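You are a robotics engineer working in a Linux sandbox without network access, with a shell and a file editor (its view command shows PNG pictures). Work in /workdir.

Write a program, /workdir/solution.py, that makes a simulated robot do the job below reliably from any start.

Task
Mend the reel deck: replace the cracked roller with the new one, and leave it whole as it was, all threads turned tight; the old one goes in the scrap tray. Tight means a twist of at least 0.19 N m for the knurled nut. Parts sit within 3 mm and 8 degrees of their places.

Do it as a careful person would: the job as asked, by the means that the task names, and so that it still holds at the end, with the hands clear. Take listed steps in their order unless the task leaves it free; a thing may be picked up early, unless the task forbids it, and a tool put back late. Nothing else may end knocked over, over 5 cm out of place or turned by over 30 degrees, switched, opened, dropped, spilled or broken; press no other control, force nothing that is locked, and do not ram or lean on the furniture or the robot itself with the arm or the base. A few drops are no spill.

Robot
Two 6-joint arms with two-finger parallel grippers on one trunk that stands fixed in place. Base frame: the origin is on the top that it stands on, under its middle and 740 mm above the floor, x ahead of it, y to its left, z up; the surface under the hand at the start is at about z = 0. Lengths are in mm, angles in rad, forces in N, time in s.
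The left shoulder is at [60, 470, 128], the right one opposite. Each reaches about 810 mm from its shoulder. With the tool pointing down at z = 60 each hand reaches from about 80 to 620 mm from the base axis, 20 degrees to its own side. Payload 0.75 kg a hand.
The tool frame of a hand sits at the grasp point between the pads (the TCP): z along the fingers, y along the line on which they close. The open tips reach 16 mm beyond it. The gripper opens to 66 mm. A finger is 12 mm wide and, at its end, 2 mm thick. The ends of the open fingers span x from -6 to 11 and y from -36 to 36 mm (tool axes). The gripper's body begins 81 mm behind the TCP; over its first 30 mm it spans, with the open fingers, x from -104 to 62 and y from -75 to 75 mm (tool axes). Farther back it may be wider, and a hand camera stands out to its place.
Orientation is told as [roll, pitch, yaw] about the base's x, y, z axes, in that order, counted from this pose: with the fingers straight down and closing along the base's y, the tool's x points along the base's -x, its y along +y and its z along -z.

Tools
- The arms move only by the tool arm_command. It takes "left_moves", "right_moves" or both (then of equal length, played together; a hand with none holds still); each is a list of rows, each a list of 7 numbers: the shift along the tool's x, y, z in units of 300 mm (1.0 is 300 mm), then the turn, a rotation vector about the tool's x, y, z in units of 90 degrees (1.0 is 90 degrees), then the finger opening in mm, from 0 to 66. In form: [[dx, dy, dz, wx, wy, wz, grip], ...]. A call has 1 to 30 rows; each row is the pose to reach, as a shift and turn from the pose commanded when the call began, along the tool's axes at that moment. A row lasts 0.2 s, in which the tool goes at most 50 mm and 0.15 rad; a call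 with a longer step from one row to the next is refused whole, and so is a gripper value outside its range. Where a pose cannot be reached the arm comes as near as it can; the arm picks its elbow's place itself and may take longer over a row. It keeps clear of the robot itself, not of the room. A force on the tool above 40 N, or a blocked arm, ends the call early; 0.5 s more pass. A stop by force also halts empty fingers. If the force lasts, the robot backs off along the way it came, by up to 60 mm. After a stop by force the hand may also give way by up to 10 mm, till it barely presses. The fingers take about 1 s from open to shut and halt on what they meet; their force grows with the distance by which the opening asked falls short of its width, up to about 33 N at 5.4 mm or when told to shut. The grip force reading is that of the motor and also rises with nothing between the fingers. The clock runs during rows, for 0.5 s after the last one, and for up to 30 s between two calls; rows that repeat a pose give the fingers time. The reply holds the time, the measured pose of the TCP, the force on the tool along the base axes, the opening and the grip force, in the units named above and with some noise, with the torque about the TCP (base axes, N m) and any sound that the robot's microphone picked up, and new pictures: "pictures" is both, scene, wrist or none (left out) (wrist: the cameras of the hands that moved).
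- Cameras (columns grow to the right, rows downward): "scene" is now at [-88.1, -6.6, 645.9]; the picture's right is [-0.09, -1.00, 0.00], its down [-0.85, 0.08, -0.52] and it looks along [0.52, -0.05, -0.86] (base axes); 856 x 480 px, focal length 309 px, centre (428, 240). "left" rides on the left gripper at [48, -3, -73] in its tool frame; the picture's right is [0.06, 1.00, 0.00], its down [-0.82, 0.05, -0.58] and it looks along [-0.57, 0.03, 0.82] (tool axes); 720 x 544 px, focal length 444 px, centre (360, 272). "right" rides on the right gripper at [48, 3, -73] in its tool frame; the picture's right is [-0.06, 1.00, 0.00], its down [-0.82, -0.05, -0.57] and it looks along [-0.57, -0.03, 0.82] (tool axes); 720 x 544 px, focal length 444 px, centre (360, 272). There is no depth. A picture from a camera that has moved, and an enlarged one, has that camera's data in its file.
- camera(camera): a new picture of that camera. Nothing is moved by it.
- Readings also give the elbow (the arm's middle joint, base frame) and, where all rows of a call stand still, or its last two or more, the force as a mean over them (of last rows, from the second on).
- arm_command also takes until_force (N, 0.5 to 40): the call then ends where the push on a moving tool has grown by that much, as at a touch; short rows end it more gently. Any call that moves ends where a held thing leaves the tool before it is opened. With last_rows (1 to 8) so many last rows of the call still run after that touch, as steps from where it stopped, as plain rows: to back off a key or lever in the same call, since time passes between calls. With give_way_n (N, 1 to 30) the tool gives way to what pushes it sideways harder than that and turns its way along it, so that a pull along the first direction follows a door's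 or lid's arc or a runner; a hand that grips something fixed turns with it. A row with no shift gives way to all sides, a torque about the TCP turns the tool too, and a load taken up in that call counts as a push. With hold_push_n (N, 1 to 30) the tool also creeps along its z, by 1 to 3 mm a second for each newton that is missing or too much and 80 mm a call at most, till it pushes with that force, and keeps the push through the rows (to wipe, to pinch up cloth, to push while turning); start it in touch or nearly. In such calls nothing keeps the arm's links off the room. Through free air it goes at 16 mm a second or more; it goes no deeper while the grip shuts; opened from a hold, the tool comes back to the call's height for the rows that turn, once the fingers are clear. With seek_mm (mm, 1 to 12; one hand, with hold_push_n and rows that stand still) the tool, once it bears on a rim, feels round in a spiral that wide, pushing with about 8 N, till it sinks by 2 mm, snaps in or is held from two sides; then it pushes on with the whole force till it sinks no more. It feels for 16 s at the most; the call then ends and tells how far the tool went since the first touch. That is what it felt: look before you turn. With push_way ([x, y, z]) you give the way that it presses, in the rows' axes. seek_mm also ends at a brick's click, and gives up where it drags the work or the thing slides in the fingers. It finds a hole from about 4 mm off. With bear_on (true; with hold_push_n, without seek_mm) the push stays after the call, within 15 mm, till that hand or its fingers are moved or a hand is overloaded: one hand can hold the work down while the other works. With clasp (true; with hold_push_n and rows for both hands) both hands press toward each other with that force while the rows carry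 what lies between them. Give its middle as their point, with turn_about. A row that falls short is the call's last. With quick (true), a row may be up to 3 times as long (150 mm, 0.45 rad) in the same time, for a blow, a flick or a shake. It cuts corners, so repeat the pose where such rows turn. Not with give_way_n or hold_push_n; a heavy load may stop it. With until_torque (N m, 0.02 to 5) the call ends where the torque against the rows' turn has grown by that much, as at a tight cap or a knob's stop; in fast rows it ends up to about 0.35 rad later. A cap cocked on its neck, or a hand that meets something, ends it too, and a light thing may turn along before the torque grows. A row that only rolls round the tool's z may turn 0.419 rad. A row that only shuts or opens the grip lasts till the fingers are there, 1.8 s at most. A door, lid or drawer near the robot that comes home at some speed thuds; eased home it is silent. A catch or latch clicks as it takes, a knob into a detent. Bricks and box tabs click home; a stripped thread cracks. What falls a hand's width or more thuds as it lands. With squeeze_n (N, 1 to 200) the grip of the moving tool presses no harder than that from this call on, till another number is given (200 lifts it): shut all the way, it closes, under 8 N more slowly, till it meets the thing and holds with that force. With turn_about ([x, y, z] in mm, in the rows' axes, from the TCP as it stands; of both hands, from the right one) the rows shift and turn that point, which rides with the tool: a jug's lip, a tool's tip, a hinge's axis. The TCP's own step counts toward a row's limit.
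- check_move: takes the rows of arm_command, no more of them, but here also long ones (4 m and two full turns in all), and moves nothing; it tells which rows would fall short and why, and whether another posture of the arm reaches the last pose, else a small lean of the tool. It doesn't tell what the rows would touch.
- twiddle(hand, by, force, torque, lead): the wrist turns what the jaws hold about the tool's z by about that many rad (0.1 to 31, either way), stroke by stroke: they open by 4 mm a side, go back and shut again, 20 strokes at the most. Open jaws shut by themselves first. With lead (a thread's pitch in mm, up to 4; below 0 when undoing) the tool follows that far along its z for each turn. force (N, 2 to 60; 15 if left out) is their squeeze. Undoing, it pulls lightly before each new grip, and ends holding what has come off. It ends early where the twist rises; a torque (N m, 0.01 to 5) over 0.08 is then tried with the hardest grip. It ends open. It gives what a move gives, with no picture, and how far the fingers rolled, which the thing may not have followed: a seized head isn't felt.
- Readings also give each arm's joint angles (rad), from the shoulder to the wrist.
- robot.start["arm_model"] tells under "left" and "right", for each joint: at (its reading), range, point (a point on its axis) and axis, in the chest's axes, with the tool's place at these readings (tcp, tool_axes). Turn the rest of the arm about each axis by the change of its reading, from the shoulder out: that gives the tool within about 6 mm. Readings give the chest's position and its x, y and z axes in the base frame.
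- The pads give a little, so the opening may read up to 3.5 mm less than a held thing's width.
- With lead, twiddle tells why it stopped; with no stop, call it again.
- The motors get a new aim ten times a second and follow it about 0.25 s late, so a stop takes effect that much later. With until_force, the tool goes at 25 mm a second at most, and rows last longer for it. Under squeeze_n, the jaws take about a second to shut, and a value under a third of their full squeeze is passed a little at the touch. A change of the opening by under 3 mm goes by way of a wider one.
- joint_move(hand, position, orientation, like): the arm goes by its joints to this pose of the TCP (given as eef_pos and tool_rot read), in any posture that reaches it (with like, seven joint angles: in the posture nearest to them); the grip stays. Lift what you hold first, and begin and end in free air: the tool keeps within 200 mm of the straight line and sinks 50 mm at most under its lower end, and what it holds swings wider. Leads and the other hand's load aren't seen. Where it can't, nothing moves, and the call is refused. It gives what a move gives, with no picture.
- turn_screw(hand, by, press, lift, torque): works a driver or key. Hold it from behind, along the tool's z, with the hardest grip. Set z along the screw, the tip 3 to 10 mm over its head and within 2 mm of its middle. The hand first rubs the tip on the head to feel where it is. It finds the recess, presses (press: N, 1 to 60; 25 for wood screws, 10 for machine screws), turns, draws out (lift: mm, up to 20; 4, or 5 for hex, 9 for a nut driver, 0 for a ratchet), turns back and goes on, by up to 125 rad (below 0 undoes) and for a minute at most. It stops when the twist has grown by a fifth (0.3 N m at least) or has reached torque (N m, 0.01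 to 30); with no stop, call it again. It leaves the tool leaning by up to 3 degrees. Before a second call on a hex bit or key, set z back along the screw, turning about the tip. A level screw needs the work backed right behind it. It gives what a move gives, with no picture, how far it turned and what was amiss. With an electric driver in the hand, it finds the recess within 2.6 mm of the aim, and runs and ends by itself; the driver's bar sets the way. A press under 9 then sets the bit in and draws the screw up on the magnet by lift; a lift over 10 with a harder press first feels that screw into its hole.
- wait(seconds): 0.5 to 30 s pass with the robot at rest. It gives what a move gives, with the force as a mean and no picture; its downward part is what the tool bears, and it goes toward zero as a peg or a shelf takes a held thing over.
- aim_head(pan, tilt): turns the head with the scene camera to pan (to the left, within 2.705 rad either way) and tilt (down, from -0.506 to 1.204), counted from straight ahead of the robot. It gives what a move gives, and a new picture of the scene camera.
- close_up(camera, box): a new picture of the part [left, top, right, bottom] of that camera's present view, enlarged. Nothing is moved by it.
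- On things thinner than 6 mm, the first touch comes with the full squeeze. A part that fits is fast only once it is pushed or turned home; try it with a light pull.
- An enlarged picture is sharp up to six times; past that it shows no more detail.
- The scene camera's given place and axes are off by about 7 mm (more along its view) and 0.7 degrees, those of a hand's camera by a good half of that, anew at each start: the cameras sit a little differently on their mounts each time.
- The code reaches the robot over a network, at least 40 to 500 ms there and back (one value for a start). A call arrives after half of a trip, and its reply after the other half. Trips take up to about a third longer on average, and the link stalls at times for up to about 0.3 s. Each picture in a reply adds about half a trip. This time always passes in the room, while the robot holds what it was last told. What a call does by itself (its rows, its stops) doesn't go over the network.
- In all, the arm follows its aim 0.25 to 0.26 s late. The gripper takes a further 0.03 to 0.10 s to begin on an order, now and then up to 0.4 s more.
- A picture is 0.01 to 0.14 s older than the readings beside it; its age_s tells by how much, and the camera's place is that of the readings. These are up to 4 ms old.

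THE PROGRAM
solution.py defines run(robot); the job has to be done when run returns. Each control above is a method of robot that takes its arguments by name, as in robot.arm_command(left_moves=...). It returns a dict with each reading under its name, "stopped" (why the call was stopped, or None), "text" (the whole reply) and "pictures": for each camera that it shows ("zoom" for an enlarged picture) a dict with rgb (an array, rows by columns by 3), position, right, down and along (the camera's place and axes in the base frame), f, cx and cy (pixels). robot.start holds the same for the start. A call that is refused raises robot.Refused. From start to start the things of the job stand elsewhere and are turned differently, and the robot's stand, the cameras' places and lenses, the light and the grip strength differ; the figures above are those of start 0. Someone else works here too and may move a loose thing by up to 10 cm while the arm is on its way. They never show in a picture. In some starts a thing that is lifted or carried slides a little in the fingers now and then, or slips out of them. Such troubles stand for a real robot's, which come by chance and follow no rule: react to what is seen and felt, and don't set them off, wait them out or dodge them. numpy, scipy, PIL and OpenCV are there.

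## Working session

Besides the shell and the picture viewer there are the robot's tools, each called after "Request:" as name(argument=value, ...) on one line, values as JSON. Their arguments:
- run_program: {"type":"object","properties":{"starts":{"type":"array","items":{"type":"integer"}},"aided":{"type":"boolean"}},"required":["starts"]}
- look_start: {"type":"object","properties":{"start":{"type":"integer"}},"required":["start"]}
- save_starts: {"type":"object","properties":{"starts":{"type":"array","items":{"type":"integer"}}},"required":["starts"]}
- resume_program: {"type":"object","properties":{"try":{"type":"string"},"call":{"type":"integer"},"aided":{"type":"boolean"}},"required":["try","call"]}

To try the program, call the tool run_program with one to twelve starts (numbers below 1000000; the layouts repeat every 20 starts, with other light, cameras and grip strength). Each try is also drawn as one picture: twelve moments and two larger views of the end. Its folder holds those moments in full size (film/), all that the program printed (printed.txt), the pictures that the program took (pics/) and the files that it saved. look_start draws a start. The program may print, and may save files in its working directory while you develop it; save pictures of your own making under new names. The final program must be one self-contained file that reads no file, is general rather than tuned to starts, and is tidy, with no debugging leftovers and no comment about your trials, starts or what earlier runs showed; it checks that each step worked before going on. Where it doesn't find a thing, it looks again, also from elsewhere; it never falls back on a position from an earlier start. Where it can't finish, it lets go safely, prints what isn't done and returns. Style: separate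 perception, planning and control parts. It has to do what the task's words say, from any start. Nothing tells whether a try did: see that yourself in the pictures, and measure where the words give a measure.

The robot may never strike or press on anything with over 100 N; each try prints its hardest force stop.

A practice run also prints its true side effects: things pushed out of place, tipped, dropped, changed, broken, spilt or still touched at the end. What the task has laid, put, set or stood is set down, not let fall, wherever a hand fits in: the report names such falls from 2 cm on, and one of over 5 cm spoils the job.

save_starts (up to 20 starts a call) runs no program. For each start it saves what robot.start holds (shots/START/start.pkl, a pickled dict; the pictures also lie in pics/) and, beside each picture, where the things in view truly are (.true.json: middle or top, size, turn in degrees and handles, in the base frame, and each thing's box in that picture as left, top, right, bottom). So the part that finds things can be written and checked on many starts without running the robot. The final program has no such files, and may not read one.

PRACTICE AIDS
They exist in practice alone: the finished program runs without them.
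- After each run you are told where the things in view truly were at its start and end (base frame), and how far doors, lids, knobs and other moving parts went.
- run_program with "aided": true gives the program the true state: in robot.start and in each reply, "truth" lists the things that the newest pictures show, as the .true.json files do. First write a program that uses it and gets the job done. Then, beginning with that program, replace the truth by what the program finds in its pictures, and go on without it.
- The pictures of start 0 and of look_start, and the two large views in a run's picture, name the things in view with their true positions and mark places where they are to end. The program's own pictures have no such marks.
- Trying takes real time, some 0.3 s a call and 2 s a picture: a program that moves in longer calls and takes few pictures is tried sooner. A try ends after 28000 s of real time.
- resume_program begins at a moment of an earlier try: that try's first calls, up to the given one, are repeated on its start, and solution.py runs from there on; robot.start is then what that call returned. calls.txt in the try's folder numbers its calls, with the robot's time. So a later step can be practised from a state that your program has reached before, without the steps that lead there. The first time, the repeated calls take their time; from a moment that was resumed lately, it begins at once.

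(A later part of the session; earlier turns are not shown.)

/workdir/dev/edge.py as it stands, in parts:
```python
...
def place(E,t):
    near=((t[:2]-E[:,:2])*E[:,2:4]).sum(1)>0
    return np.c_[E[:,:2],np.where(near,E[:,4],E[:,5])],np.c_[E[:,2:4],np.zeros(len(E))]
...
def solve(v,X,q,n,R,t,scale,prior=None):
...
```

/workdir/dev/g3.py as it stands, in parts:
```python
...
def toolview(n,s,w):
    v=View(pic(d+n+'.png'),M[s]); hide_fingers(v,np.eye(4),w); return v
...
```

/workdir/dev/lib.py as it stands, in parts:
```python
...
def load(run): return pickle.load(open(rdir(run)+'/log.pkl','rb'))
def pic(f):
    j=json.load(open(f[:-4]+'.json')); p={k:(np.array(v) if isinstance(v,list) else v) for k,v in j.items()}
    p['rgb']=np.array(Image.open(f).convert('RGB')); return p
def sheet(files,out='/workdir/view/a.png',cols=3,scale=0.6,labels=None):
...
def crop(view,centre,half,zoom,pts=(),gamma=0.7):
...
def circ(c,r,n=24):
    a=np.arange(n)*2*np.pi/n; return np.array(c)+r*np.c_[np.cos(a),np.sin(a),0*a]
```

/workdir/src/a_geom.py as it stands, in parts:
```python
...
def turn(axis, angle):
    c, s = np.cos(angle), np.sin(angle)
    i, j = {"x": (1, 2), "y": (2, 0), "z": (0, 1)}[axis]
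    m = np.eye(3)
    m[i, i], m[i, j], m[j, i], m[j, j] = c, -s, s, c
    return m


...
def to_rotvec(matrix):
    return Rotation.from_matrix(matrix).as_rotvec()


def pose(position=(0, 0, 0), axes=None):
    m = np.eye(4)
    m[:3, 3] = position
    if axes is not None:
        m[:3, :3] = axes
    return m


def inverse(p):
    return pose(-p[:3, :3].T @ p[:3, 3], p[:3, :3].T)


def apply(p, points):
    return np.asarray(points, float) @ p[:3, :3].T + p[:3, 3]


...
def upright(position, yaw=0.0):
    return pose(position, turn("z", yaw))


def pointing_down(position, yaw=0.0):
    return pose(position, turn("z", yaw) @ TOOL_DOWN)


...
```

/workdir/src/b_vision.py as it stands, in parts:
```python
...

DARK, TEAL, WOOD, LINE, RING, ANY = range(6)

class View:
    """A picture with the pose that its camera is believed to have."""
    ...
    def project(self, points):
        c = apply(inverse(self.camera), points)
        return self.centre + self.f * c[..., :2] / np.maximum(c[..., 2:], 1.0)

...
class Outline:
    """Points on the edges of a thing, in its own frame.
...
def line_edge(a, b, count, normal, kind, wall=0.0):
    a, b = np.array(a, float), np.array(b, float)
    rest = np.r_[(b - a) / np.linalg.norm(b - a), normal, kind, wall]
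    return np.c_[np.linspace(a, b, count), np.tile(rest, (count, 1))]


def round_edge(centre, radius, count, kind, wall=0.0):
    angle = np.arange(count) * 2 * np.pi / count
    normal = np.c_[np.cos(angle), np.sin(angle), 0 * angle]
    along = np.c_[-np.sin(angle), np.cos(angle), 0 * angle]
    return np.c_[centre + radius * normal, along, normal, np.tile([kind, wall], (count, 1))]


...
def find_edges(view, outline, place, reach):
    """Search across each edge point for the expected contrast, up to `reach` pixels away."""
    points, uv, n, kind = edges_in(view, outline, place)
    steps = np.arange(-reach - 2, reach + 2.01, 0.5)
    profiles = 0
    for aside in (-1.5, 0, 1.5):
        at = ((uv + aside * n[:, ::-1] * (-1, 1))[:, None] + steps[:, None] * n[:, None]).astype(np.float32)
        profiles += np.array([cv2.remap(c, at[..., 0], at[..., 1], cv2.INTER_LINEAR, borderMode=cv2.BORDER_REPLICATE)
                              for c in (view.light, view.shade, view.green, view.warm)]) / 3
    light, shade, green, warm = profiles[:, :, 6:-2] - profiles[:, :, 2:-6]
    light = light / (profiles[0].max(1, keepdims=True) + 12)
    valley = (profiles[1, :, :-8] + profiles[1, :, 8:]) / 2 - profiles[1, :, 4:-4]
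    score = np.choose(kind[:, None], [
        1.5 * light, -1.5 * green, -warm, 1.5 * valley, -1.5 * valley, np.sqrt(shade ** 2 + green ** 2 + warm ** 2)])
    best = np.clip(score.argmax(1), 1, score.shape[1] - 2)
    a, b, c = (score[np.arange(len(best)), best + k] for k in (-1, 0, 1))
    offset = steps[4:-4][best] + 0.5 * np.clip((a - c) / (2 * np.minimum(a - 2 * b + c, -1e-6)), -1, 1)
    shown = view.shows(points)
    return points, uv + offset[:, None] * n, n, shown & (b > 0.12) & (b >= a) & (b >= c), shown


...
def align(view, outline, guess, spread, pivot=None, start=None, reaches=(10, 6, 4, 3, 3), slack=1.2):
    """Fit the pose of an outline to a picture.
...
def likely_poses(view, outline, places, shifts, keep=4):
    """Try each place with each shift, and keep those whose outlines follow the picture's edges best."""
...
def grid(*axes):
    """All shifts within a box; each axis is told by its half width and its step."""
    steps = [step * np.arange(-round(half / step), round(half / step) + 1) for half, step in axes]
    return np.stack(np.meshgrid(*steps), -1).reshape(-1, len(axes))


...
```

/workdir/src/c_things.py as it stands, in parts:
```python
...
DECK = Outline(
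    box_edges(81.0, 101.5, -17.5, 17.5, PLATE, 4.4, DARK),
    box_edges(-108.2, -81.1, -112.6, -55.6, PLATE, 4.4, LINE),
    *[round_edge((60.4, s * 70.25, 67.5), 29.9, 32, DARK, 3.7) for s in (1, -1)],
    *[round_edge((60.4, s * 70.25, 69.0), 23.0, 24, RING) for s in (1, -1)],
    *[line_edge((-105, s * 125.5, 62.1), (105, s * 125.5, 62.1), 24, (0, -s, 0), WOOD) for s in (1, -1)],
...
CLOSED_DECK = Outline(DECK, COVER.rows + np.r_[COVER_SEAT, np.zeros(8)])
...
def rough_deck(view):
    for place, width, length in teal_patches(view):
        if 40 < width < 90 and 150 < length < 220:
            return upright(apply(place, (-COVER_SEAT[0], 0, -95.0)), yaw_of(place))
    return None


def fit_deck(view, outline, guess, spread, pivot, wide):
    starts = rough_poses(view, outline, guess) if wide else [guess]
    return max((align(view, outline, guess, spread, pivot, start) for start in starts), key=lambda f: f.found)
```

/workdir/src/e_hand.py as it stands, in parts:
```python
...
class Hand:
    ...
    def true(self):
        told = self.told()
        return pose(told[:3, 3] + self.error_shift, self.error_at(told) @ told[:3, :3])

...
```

View /workdir/view/a.png

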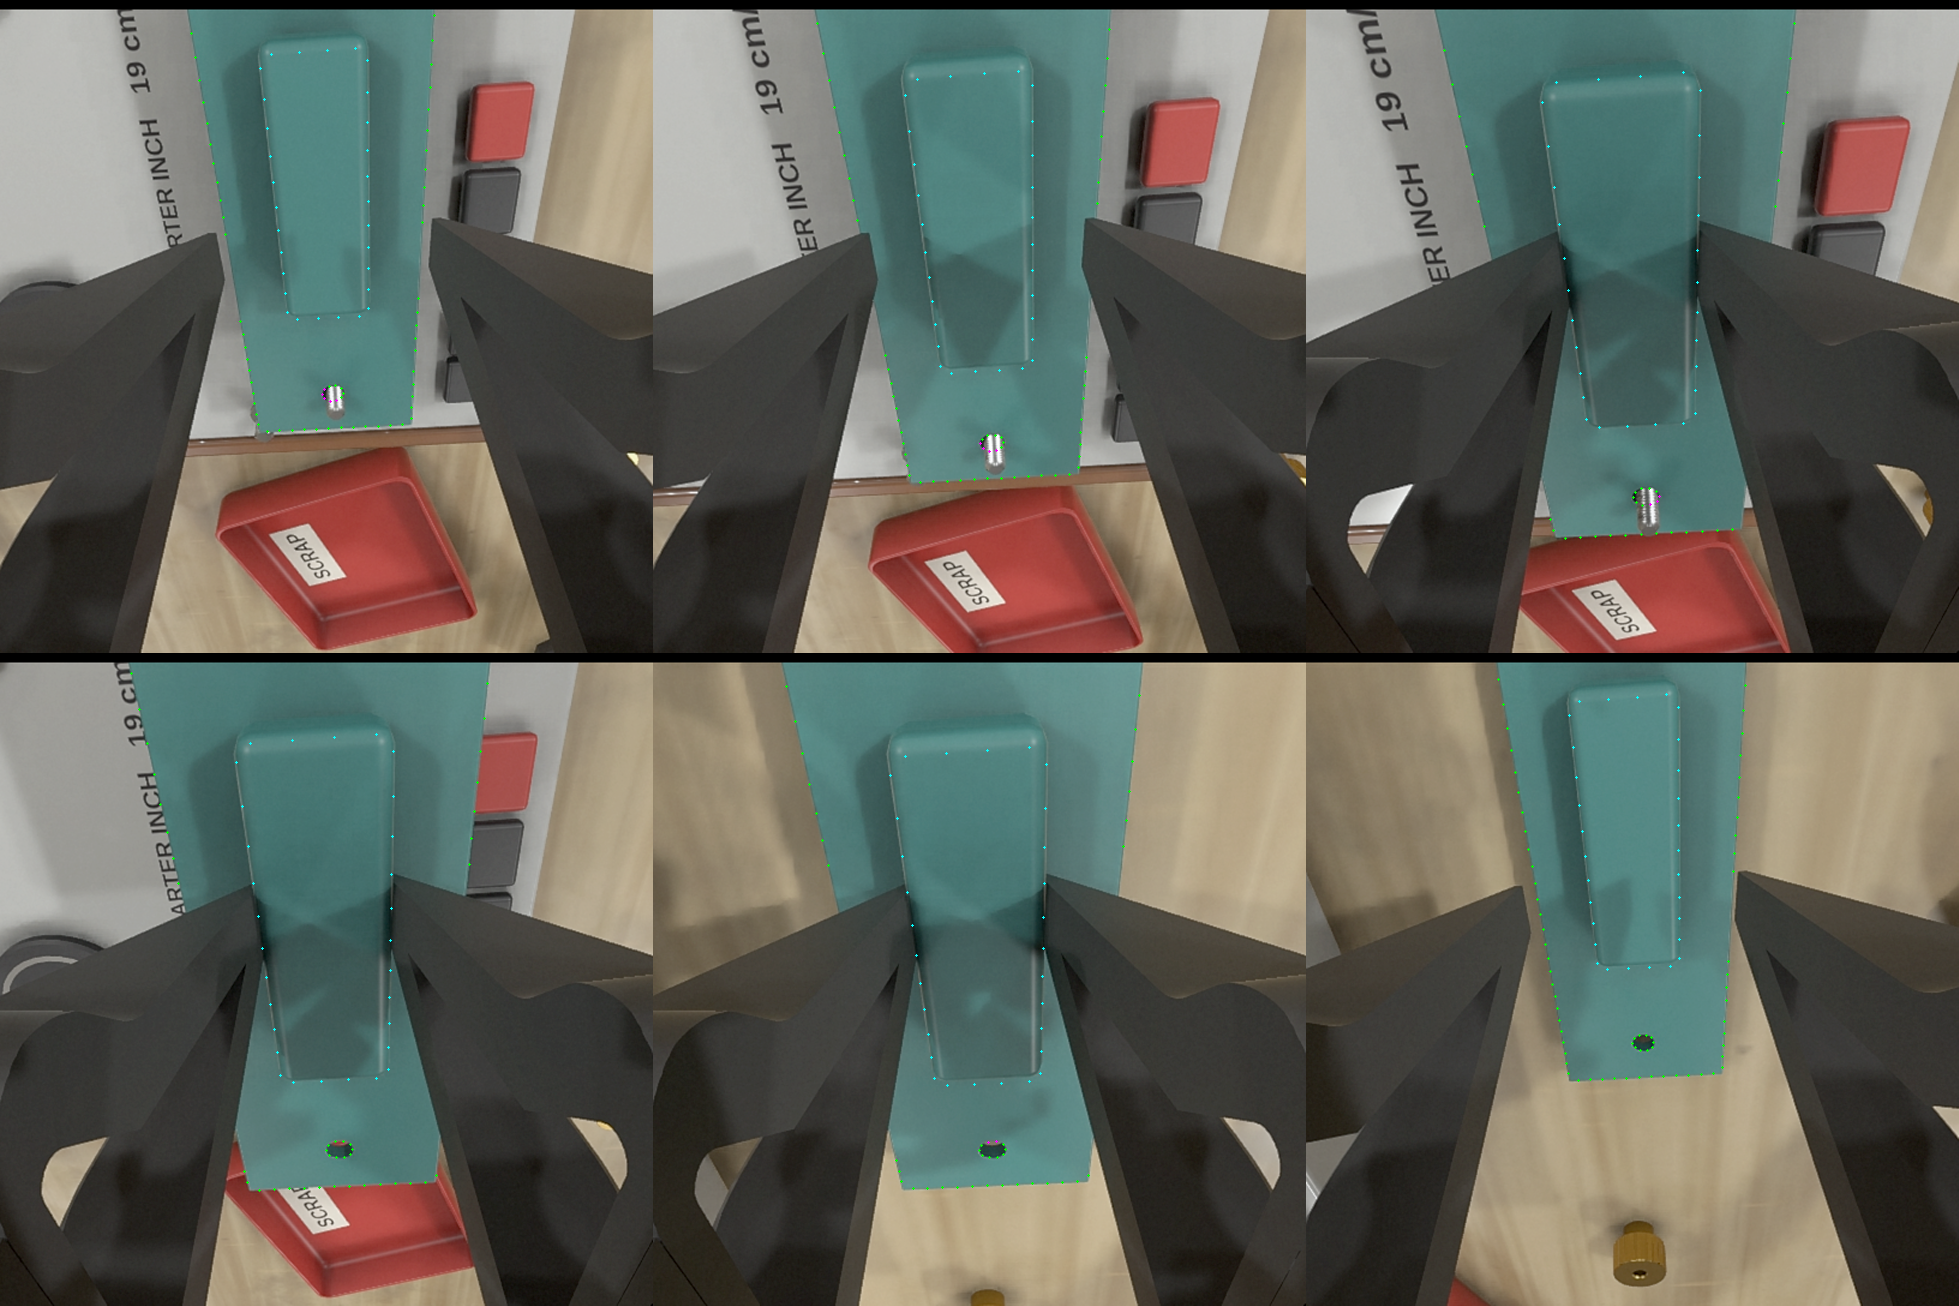

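```bash
cd /workdir && cat > dev/g5.py <<'E'
exec(open('/workdir/dev/lib.py').read())
d='runs/009_start0/pics/'
ims=[]
for n in ('229_right','233_right','237_right'):
    im=pic(d+n+'.png')['rgb']
    for (x0,x1,y0,y1) in ((270,450,20,110),(270,450,320,450)):
        c=im[y0:y1,x0:x1].astype(float); m=np.median(c.reshape(-1,3),0)
        ims.append(cv2.resize(np.clip((c/m-1)*250+128,0,255).astype(np.uint8),None,fx=3.4,fy=3.4,interpolation=cv2.INTER_CUBIC))
    print(np.round(np.log(im[35:85,335:385].mean((1,2))+12)*100).astype(int))
sheet(ims[0::2]+ims[1::2],cols=3,scale=1)
E
python3 dev/g5.py
```

```text
[428 428 428 427 426 424 422 422 421 421 420 422 422 422 421 422 423 425 426 426 430 434 440 444 448 451 453 454 455 456 457 457 456 455 455 452 450 448 445 443 442 441 441 440 439 439 439 439 439
 439]
[431 431 430 430 428 427 425 425 424 424 424 427 427 427 427 428 428 430 430 431 435 439 443 447 451 454 457 458 459 459 460 460 459 458 457 455 453 451 448 446 445 444 443 443 443 442 441 441 441
 441]
[443 443 442 442 440 438 437 437 436 435 433 434 433 433 434 434 435 437 438 438 442 445 450 454 459 462 465 467 468 468 469 470 470 470 470 467 465 463 459 457 455 454 454 454 453 452 452 452 452
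 452]
```

View /workdir/view/a.png

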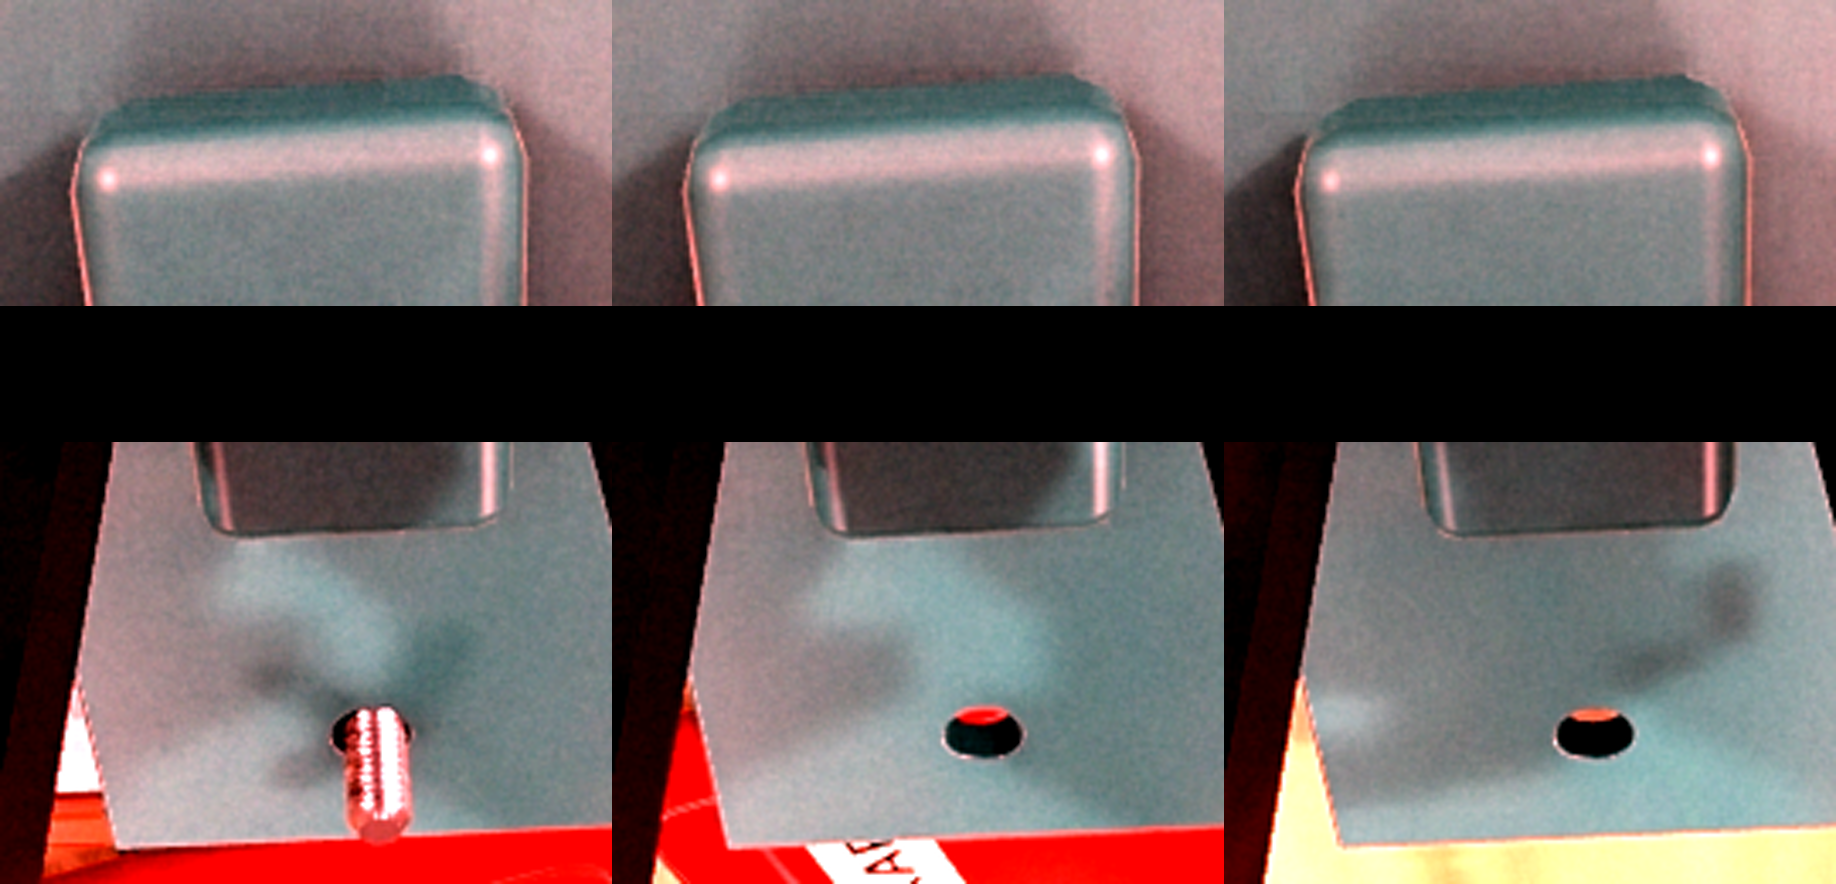

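```bash
cd /workdir && python3 - <<'E'
s=open('src/b_vision.py').read()
s=s.replace('DARK, TEAL, WOOD, LINE, RING, ANY = range(6)','DARK, TEAL, FAINT_TEAL, WOOD, LINE, RING, ANY = range(7)')
s=s.replace('''        1.5 * light, -1.5 * green, -warm, 1.5 * valley, -1.5 * valley, np.sqrt(shade ** 2 + green ** 2 + warm ** 2)])''','''        1.5 * light, -1.5 * green, -4 * green, -warm, 1.5 * valley, -1.5 * valley,
        np.sqrt(shade ** 2 + green ** 2 + warm ** 2)])''')
open('src/b_vision.py','w').write(s)
E
cat > dev/g4.py <<'E'
__name__='x'
exec(open('/workdir/dev/g3.py').read())
for Y in (34,35):
  COVER = Outline(
    line_edge((28, -88, 13), (28, 88, 13), 36, (1, 0, 0), TEAL, 2.8),
    line_edge((-28, -58, 13), (-28, 58, 13), 24, (-1, 0, 0), TEAL, 13),
    *[line_edge((-25, s * 92, 13), (25, s * 92, 13), 12, (0, s, 0), TEAL, 2.8) for s in (1, -1)],
    *[line_edge((-28, s * 67, 13), (-28, s * 89, 13), 5, (-1, 0, 0), TEAL, 2.8) for s in (1, -1)],
    *[line_edge((-8, s * Y, 25), (8, s * Y, 25), 8, (0, s, 0), FAINT_TEAL, 12) for s in (1, -1)],
    *[round_edge((0, s * 75, 13), 3.7, 8, ANY) for s in (1, -1)])
  ims=[]
  for n,w,z in (('219_right',38,60),('224_right',38,55),('229_right',23,33),('233_right',23,33),('237_right',23,33),('240_right',40,33),('242_right',40,77)):
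    v=toolview(n,'right',w); g=inverse(pointing_down((0,0,z),1.57)); t=time.time()
    c=likely_poses(v,COVER,[pose((0,0,12))@pose(axes=turn('y',a))@pose((0,0,-12))@g for a in np.linspace(-.2,.2,21)],grid((8,1),(3,1),(18,1)))
    fs=[align(v,COVER,p,(0.03,0.1,0.03,3,3,3),pivot=np.array((0,0,12.)),reaches=(8,5,4,3,3)) for p in c]
    f=max(fs,key=lambda f:f.found)
    P,px,nn,ok,sh=find_edges(v,COVER,f.place,6)
    k=np.where((COVER.rows[:,9]==FAINT_TEAL)&(COVER.rows[:,1]<0))[0]
    print(n,f.found,f.shown,f.place[:3,3],np.degrees(to_rotvec(f.place[:3,:3]@g[:3,:3].T)),ok[k].sum(),((px-v.project(P))*nn).sum(1)[k], [x.found for x in fs])
    ims.append(crop(v,(0,0,-5),272,1.2,[P[ok],P[~ok&sh]]))
E
python3 dev/g4.py
```

```text
32 34 dict_keys(['stopped', 'text', 'taken', 'truth'])
219_right 64 78 [-1.12 -0.7  78.37] [0.43 0.35 0.51] 0 [6. 6. 6. 6. 6. 6. 6. 6.] [64, 64, 62, 62]
224_right 55 73 [-1.92 -0.19 55.14] [ 0.72  0.55 -0.05] 0 [5.76 6.   6.   6.   6.   6.   6.   6.  ] [55, 55, 55, 55]
229_right 36 52 [-0.63 -0.19 33.61] [0.72 0.13 0.31] 1 [ 6.    6.    6.    6.    6.    6.   -0.05  6.  ] [36, 36, 30, 36]
233_right 45 53 [ 0.74 -0.12 33.31] [ 0.41 -0.2   0.23] 8 [ 0.16 -0.21 -0.19  0.05  0.19  0.14 -0.04  0.1 ] [36, 36, 33, 45]
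237_right 43 53 [ 0.7  -0.08 33.5 ] [ 0.15 -0.06  0.12] 8 [ 0.06 -0.08  0.15  0.07 -0.16  0.18 -0.4   0.31] [40, 39, 42, 43]
240_right 62 71 [-1.09  0.75 30.11] [0.24 0.83 0.25] 3 [5.78 4.45 5.72 5.13 4.24 5.04 4.75 5.24] [62, 62, 57, 44]
242_right 73 81 [ 0.77  0.57 77.03] [0.07 1.33 0.18] 3 [6.   5.73 6.   6.   5.68 6.   5.85 5.62] [73, 73, 73, 73]
219_right 69 76 [-0.56 -0.7  78.63] [ 0.44 -0.2   0.5 ] 8 [ 3.04 -0.01 -0.29 -0.07  3.54 -0.2  -0.26 -0.35] [69, 69, 69, 69]
224_right 63 73 [-0.66 -0.17 54.94] [ 0.63 -0.05 -0.11] 8 [-0.02  0.19  0.21 -0.04  0.35 -0.02  0.04  0.48] [63, 63, 63, 48]
229_right 45 53 [-0.24 -0.18 33.55] [ 0.73 -0.01  0.3 ] 8 [-0.04 -0.12  0.03  0.22  0.01 -0.16  0.14 -0.17] [45, 34, 34, 35]
233_right 47 53 [-0.18 -0.15 33.51] [0.48 0.14 0.31] 8 [ 0.16 -0.18 -0.22 -0.07  0.03  0.09 -0.08  0.06] [47, 47, 46, 47]
237_right 48 52 [-0.21 -0.13 33.6 ] [0.26 0.31 0.23] 8 [ 0.26 -0.02  0.18  0.07 -0.1   0.22 -0.41  0.24] [48, 48, 36, 38]
240_right 69 70 [ 0.11  0.75 29.97] [0.24 0.39 0.24] 8 [ 0.09  0.19  0.13  0.06 -0.17  0.45  0.27 -0.07] [69, 69, 69, 69]
242_right 81 81 [ 1.86  0.58 76.91] [0.02 0.64 0.17] 8 [ 0.01  0.5  -0.29  0.36  0.44  0.43 -3.45  0.03] [81, 81, 81, 81]
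```

```bash
cd /workdir && cat > dev/g6.py <<'E'
exec(open('/workdir/dev/lib.py').read())
rows={}
for k in range(20):
    st=pickle.load(open(f'shots/{k}/start.pkl','rb')); v=View(st['pictures']['scene'])
    T=json.load(open(f'shots/{k}/pics/000_scene.true.json'))
    T=T if isinstance(T,list) else T['things']
    if k==0: print([t['name'] for t in T]); print(T[0])
    get=lambda n:[t for t in T if t['name']==n]
    dk=upright((*get('portable reel deck')[0]['centre'][:2],0))
    r=rough_deck(v); f=fit_deck(v,CLOSED_DECK,r,(0.05,0.05,0.05,20,20,10),r[:3,3],True)
    v.camera=dk@inverse(f.place)@v.camera
    def samp(P):
        u,w=np.round(v.project(np.array(P,float))).astype(int).T; u=u.clip(0,855); w=w.clip(0,479)
        return np.c_[v.shade[w,u],v.green[w,u],v.warm[w,u]]
    B=samp([(x,y,0) for x in range(100,200,10) for y in range(-120,200,10)]); b=np.median(B,0)
    tray=[t for t in T if 'tray' in t['name']][0]; ro=[t for t in T if 'roller' in t['name'] and 'cracked' not in t['name']][0]; bo=[t for t in T if 'board' in t['name']][0]
    fm=lambda S:np.median(S,0)-b
    print(k,'bench',b,np.percentile(B-b,[2,98],axis=0).T.ravel(),'tray',fm(samp(circ((*tray['centre'][:2],4),45))),'roller',fm(samp(circ((*ro['centre'][:2],29),11.5))),'board',fm(samp(circ((*bo['centre'][:2],11),90))),'nut',fm(samp(apply(dk,circ((-42,75,116),8)))),fm(samp(apply(dk,circ((-42,-75,116),8)))),'cov',fm(samp(apply(dk,circ((-42,0,107),8)))))
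E
python3 dev/g6.py
```

```text
['new roller', 'head cover', 'knurled nut', 'knurled nut', 'scrap tray inside', 'portable reel deck', 'scrap tray', 'spares board', 'reel deck leaflet']
{'name': 'new roller', 'centre': [395.0, -323.0, 20.0], 'size': [30.0, 30.0, 18.0], 'yaw': -61.0, 'tilt': 0, 'foot_top_z': [11.0, 29.0], 'box': [529, 191, 543, 205]}Traceback (most recent call last):
  File "/workdir/dev/g6.py", line 18, in <module>
    print(k,'bench',b,np.percentile(B-b,[2,98],axis=0).T.ravel(),'tray',fm(samp(circ((*tray['centre'][:2],4),45))),'roller',fm(samp(circ((*ro['centre'][:2],29),11.5))),'board',fm(samp(circ((*bo['centre'][:2],11),90))),'nut',fm(samp(apply(dk,circ((-42,75,116),8)))),fm(samp(apply(dk,circ((-42,-75,116),8)))),'cov',fm(samp(apply(dk,circ((-42,0,107),8)))))
                                                                                       ~~~~^^^^^^^^^^
KeyError: 'centre'
```

```bash
cd /workdir && sed -i "s/tray=\[t for t in T if 'tray' in t\['name'\]\]\[0\]/tray=get('scrap tray')[0]/" dev/g6.py && python3 dev/g6.py 2>&1 | sed 's/  */ /g'
```

```text
['new roller', 'head cover', 'knurled nut', 'knurled nut', 'scrap tray inside', 'portable reel deck', 'scrap tray', 'spares board', 'reel deck leaflet']
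{'name': 'new roller', 'centre': [395.0, -323.0, 20.0], 'size': [30.0, 30.0, 18.0], 'yaw': -61.0, 'tilt': 0, 'foot_top_z': [11.0, 29.0], 'box': [529, 191, 543, 205]}
0 bench [ 5.06 -0.14 0.42] [-0.21 0.09 -0.03 0.02 -0.06 0.06] tray [-0.52 -0.81 0.62] roller [-0.62 0.06 -0.14] board [-0.31 -0.08 0.07] nut [-0.87 -0.13 0.57] [ 0.02 -0.05 0.37] cov [-0.34 0.61 -0.86]
1 bench [ 5.12 -0.21 0.57] [-0.37 0.11 -0.04 0.02 -0.06 0.08] tray [-0.53 -0.77 0.56] roller [-0.66 0.08 -0.23] board [-0.28 -0.08 0.08] nut [-0.8 -0.12 0.53] [ 0.05 -0.04 0.37] cov [-0.32 0.59 -0.82]
2 bench [ 5.05 -0.19 0.57] [-0.22 0.09 -0.03 0.02 -0.05 0.06] tray [-0.47 -0.81 0.6 ] roller [-0.82 0.07 -0.14] board [-0.32 -0.08 0.07] nut [-0.87 -0.13 0.58] [-0.04 -0.06 0.41] cov [-0.34 0.62 -0.86]
3 bench [ 5.23 -0.17 0.47] [-0.29 0.08 -0.03 0.02 -0.05 0.07] tray [-0.46 -0.79 0.59] roller [-0.79 0.02 -0.06] board [-0.28 -0.07 0.08] nut [-0.83 -0.12 0.48] [-0.13 -0.06 0.42] cov [-0.34 0.63 -0.86]
4 bench [ 5.04 -0.16 0.49] [-0.21 0.09 -0.02 0.01 -0.04 0.07] tray [-0.25 -0.61 0.37] roller [-1.22 0.04 -0.23] board [-0.45 -0.09 0.1 ] nut [-1.15 -0.14 0.62] [-1.31 -0.13 0.61] cov [-0.48 0.75 -1. ]
5 bench [ 4.85 -0.18 0.54] [-0.32 0.16 -0.04 0.02 -0.04 0.08] tray [-0.42 -0.82 0.61] roller [-0.8 0.04 -0.19] board [-0.2 -0.08 0.06] nut [-0.89 -0.13 0.62] [-0.27 -0.1 0.51] cov [-0.32 0.67 -0.91]
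6 bench [ 5.13 -0.18 0.48] [-0.35 0.18 -0.04 0.03 -0.08 0.09] tray [-0.33 -0.76 0.57] roller [-0.74 0.06 -0.2 ] board [-0.18 -0.07 0.08] nut [-0.73 -0.14 0.6 ] [ 0.05 -0.04 0.38] cov [-0.22 0.61 -0.85]
7 bench [ 5.04 -0.18 0.52] [-0.21 0.1 -0.03 0.02 -0.06 0.06] tray [-0.45 -0.8 0.61] roller [-0.55 0.07 -0.24] board [-0.22 -0.08 0.08] nut [-0.63 -0.11 0.47] [0.2 0.01 0.23] cov [-0.24 0.56 -0.8 ]
8 bench [ 4.93 -0.16 0.47] [-0.38 0.15 -0.03 0.02 -0.05 0.07] tray [-0.44 -0.79 0.58] roller [-0.41 0.07 -0.24] board [-0.15 -0.08 0.07] nut [-0.55 -0.11 0.51] [ 0.5 0.14 -0.05] cov [-0.17 0.53 -0.77]
9 bench [ 5.06 -0.12 0.39] [-0.2 0.09 -0.02 0.01 -0.05 0.06] tray [-0.46 -0.78 0.6 ] roller [-0.94 0.08 -0.22] board [-0.28 -0.08 0.08] nut [-0.92 -0.12 0.62] [-0.05 -0.06 0.48] cov [-0.35 0.64 -0.88]
10 bench [ 5.32 -0.11 0.35] [-0.38 0.09 -0.03 0.02 -0.04 0.09] tray [-0.78 -1.06 0.92] roller [-1.04 0.06 -0.26] board [-0.33 -0.08 0.1 ] nut [-1.31 -0.14 0.66] [-1.35 -0.13 0.59] cov [-0.49 0.78 -1. ]
11 bench [ 4.88 -0.17 0.48] [-0.32 0.2 -0.03 0.02 -0.07 0.09] tray [-0.32 -0.77 0.56] roller [-0.49 0.05 -0.18] board [-0.05 -0.07 0.06] nut [-0.45 -0.12 0.56] [ 0.64 0.16 -0.3 ] cov [-0.06 0.53 -0.78]
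12 bench [ 5.08 -0.16 0.44] [-0.29 0.14 -0.04 0.01 -0.05 0.08] tray [-0.37 -0.72 0.5 ] roller [-0.83 0.06 -0.24] board [-0.24 -0.08 0.08] nut [-0.95 -0.13 0.62] [-0.28 -0.08 0.5 ] cov [-0.35 0.67 -0.91]
13 bench [ 4.93 -0.19 0.55] [-0.45 0.17 -0.04 0.02 -0.06 0.08] tray [-0.35 -0.7 0.48] roller [-0.7 0.04 -0.16] board [-0.13 -0.08 0.07] nut [-0.62 -0.13 0.55] [0.36 0.06 0.15] cov [-0.18 0.55 -0.8 ]
14 bench [ 4.85 -0.18 0.51] [-0.31 0.19 -0.04 0.02 -0.05 0.07] tray [-0.36 -0.73 0.51] roller [-0.74 0.04 -0.16] board [-0.14 -0.08 0.07] nut [-0.76 -0.13 0.57] [-0.05 -0.07 0.47] cov [-0.25 0.63 -0.88]
15 bench [ 5.07 -0.13 0.42] [-0.3 0.09 -0.03 0.01 -0.05 0.06] tray [-0.56 -0.87 0.68] roller [-0.75 0.03 0.05] board [-0.25 -0.08 0.08] nut [-0.92 -0.12 0.54] [-0.07 -0.07 0.42] cov [-0.35 0.64 -0.87]
16 bench [ 4.81 -0.23 0.6 ] [-0.35 0.21 -0.04 0.03 -0.06 0.08] tray [-0.33 -0.65 0.43] roller [-0.5 0.08 -0.19] board [-0.12 -0.08 0.07] nut [-0.7 -0.12 0.56] [ 0.07 -0.05 0.42] cov [-0.22 0.61 -0.85]
17 bench [ 5. -0.25 0.63] [-0.22 0.09 -0.03 0.02 -0.06 0.06] tray [-0.52 -0.83 0.64] roller [-0.77 0.05 -0.17] board [-0.32 -0.08 0.08] nut [-0.79 -0.11 0.5 ] [0.14 0.01 0.26] cov [-0.31 0.59 -0.83]
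18 bench [ 5.03 -0.18 0.57] [-0.2 0.09 -0.03 0.02 -0.05 0.06] tray [-0.52 -0.81 0.62] roller [-0.81 0.03 -0.04] board [-0.28 -0.09 0.07] nut [-0.81 -0.13 0.57] [ 0.12 -0.05 0.39] cov [-0.32 0.58 -0.82]
19 bench [ 5.06 -0.19 0.53] [-0.26 0.1 -0.03 0.02 -0.06 0.06] tray [-0.65 -0.94 0.78] roller [-0.69 0.01 -0.02] board [-0.21 -0.08 0.07] nut [-0.74 -0.12 0.5 ] [ 0.13 -0.03 0.34] cov [-0.28 0.56 -0.8 ]
```

```bash
cd /workdir && cat > dev/g7.py <<'E'
exec(open('/workdir/dev/lib.py').read())
d='runs/009_start0/pics/'
deck=upright((370,-30,0)); V={}
for n in ('257_zoom','251_right','256_scene','246_right'):
    v=View(pic(d+n+'.png'))
    f=fit_deck(v,DECK,deck,(0.08,0.08,0.08,15,15,15),v.camera[:3,3],True); print(n,f.found,f.shown)
    v.camera=inverse(f.place)@v.camera; V[n]=v
def tri(obs):
    A=np.zeros((3,3));b=np.zeros(3)
    for v,p in obs:
        r=v.camera[:3,:3]@np.r_[(np.array(p)-v.centre)/v.f,1]; r/=np.linalg.norm(r); M=np.eye(3)-np.outer(r,r); A+=M; b+=M@v.camera[:3,3]
    return np.linalg.solve(A,b)
z=lambda x,y:(V['257_zoom'],(x/1.3,(y-624)/1.3)); h=lambda x,y:(V['251_right'],((x-612)/.85,(y-462)/.85))
print('steel head',tri([z(490,953),h(908,700)]),'black head',tri([z(418,953),h(911,734)]),'guide',tri([z(230,912),h(890,798)]),'stud',tri([z(335,936),h(938,802)]),'spindle',tri([z(790,724),h(617,486)]))
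v=V['256_scene']
def samp(P):
    u,w=np.round(v.project(np.array(P,float))).astype(int).T
    return np.c_[v.shade[w,u],v.green[w,u],v.warm[w,u]]
b=np.median(samp([(x-370,y+30,0) for x in range(60,120,10) for y in range(70,300,10)]),0)
print('old top',np.median(samp(circ((-42,-25,84),12)),0)-b,'wall',samp([(-57,-25,74)])-b,'cheek',samp([(0,130,66),(-117,130,30),(0,-130,66)])-b,'plate',samp([(20,0,63)])-b,'meter',samp([(-100,-100,63)])-b)
E
python3 dev/g7.py
```

```text
257_zoom 256 272
251_right 81 185
256_scene 240 272
246_right 185 270
steel head [-30.12  28.54  78.7 ] black head [-29.66  50.82  78.07] guide [-10.22 110.16  71.13] stud [-41.61  74.86 102.69] spindle [ 58.29 -69.63  83.78]
old top [-0.43 -0.11  0.09] wall [[-0.85 -0.11  0.08]] cheek [[-0.59 -0.21  0.2 ]
 [-0.95 -0.18  0.31]
 [-0.05 -0.05 -0.09]] plate [[ 0.28  0.15 -0.42]] meter [[ 0.44  0.11 -0.21]]
```

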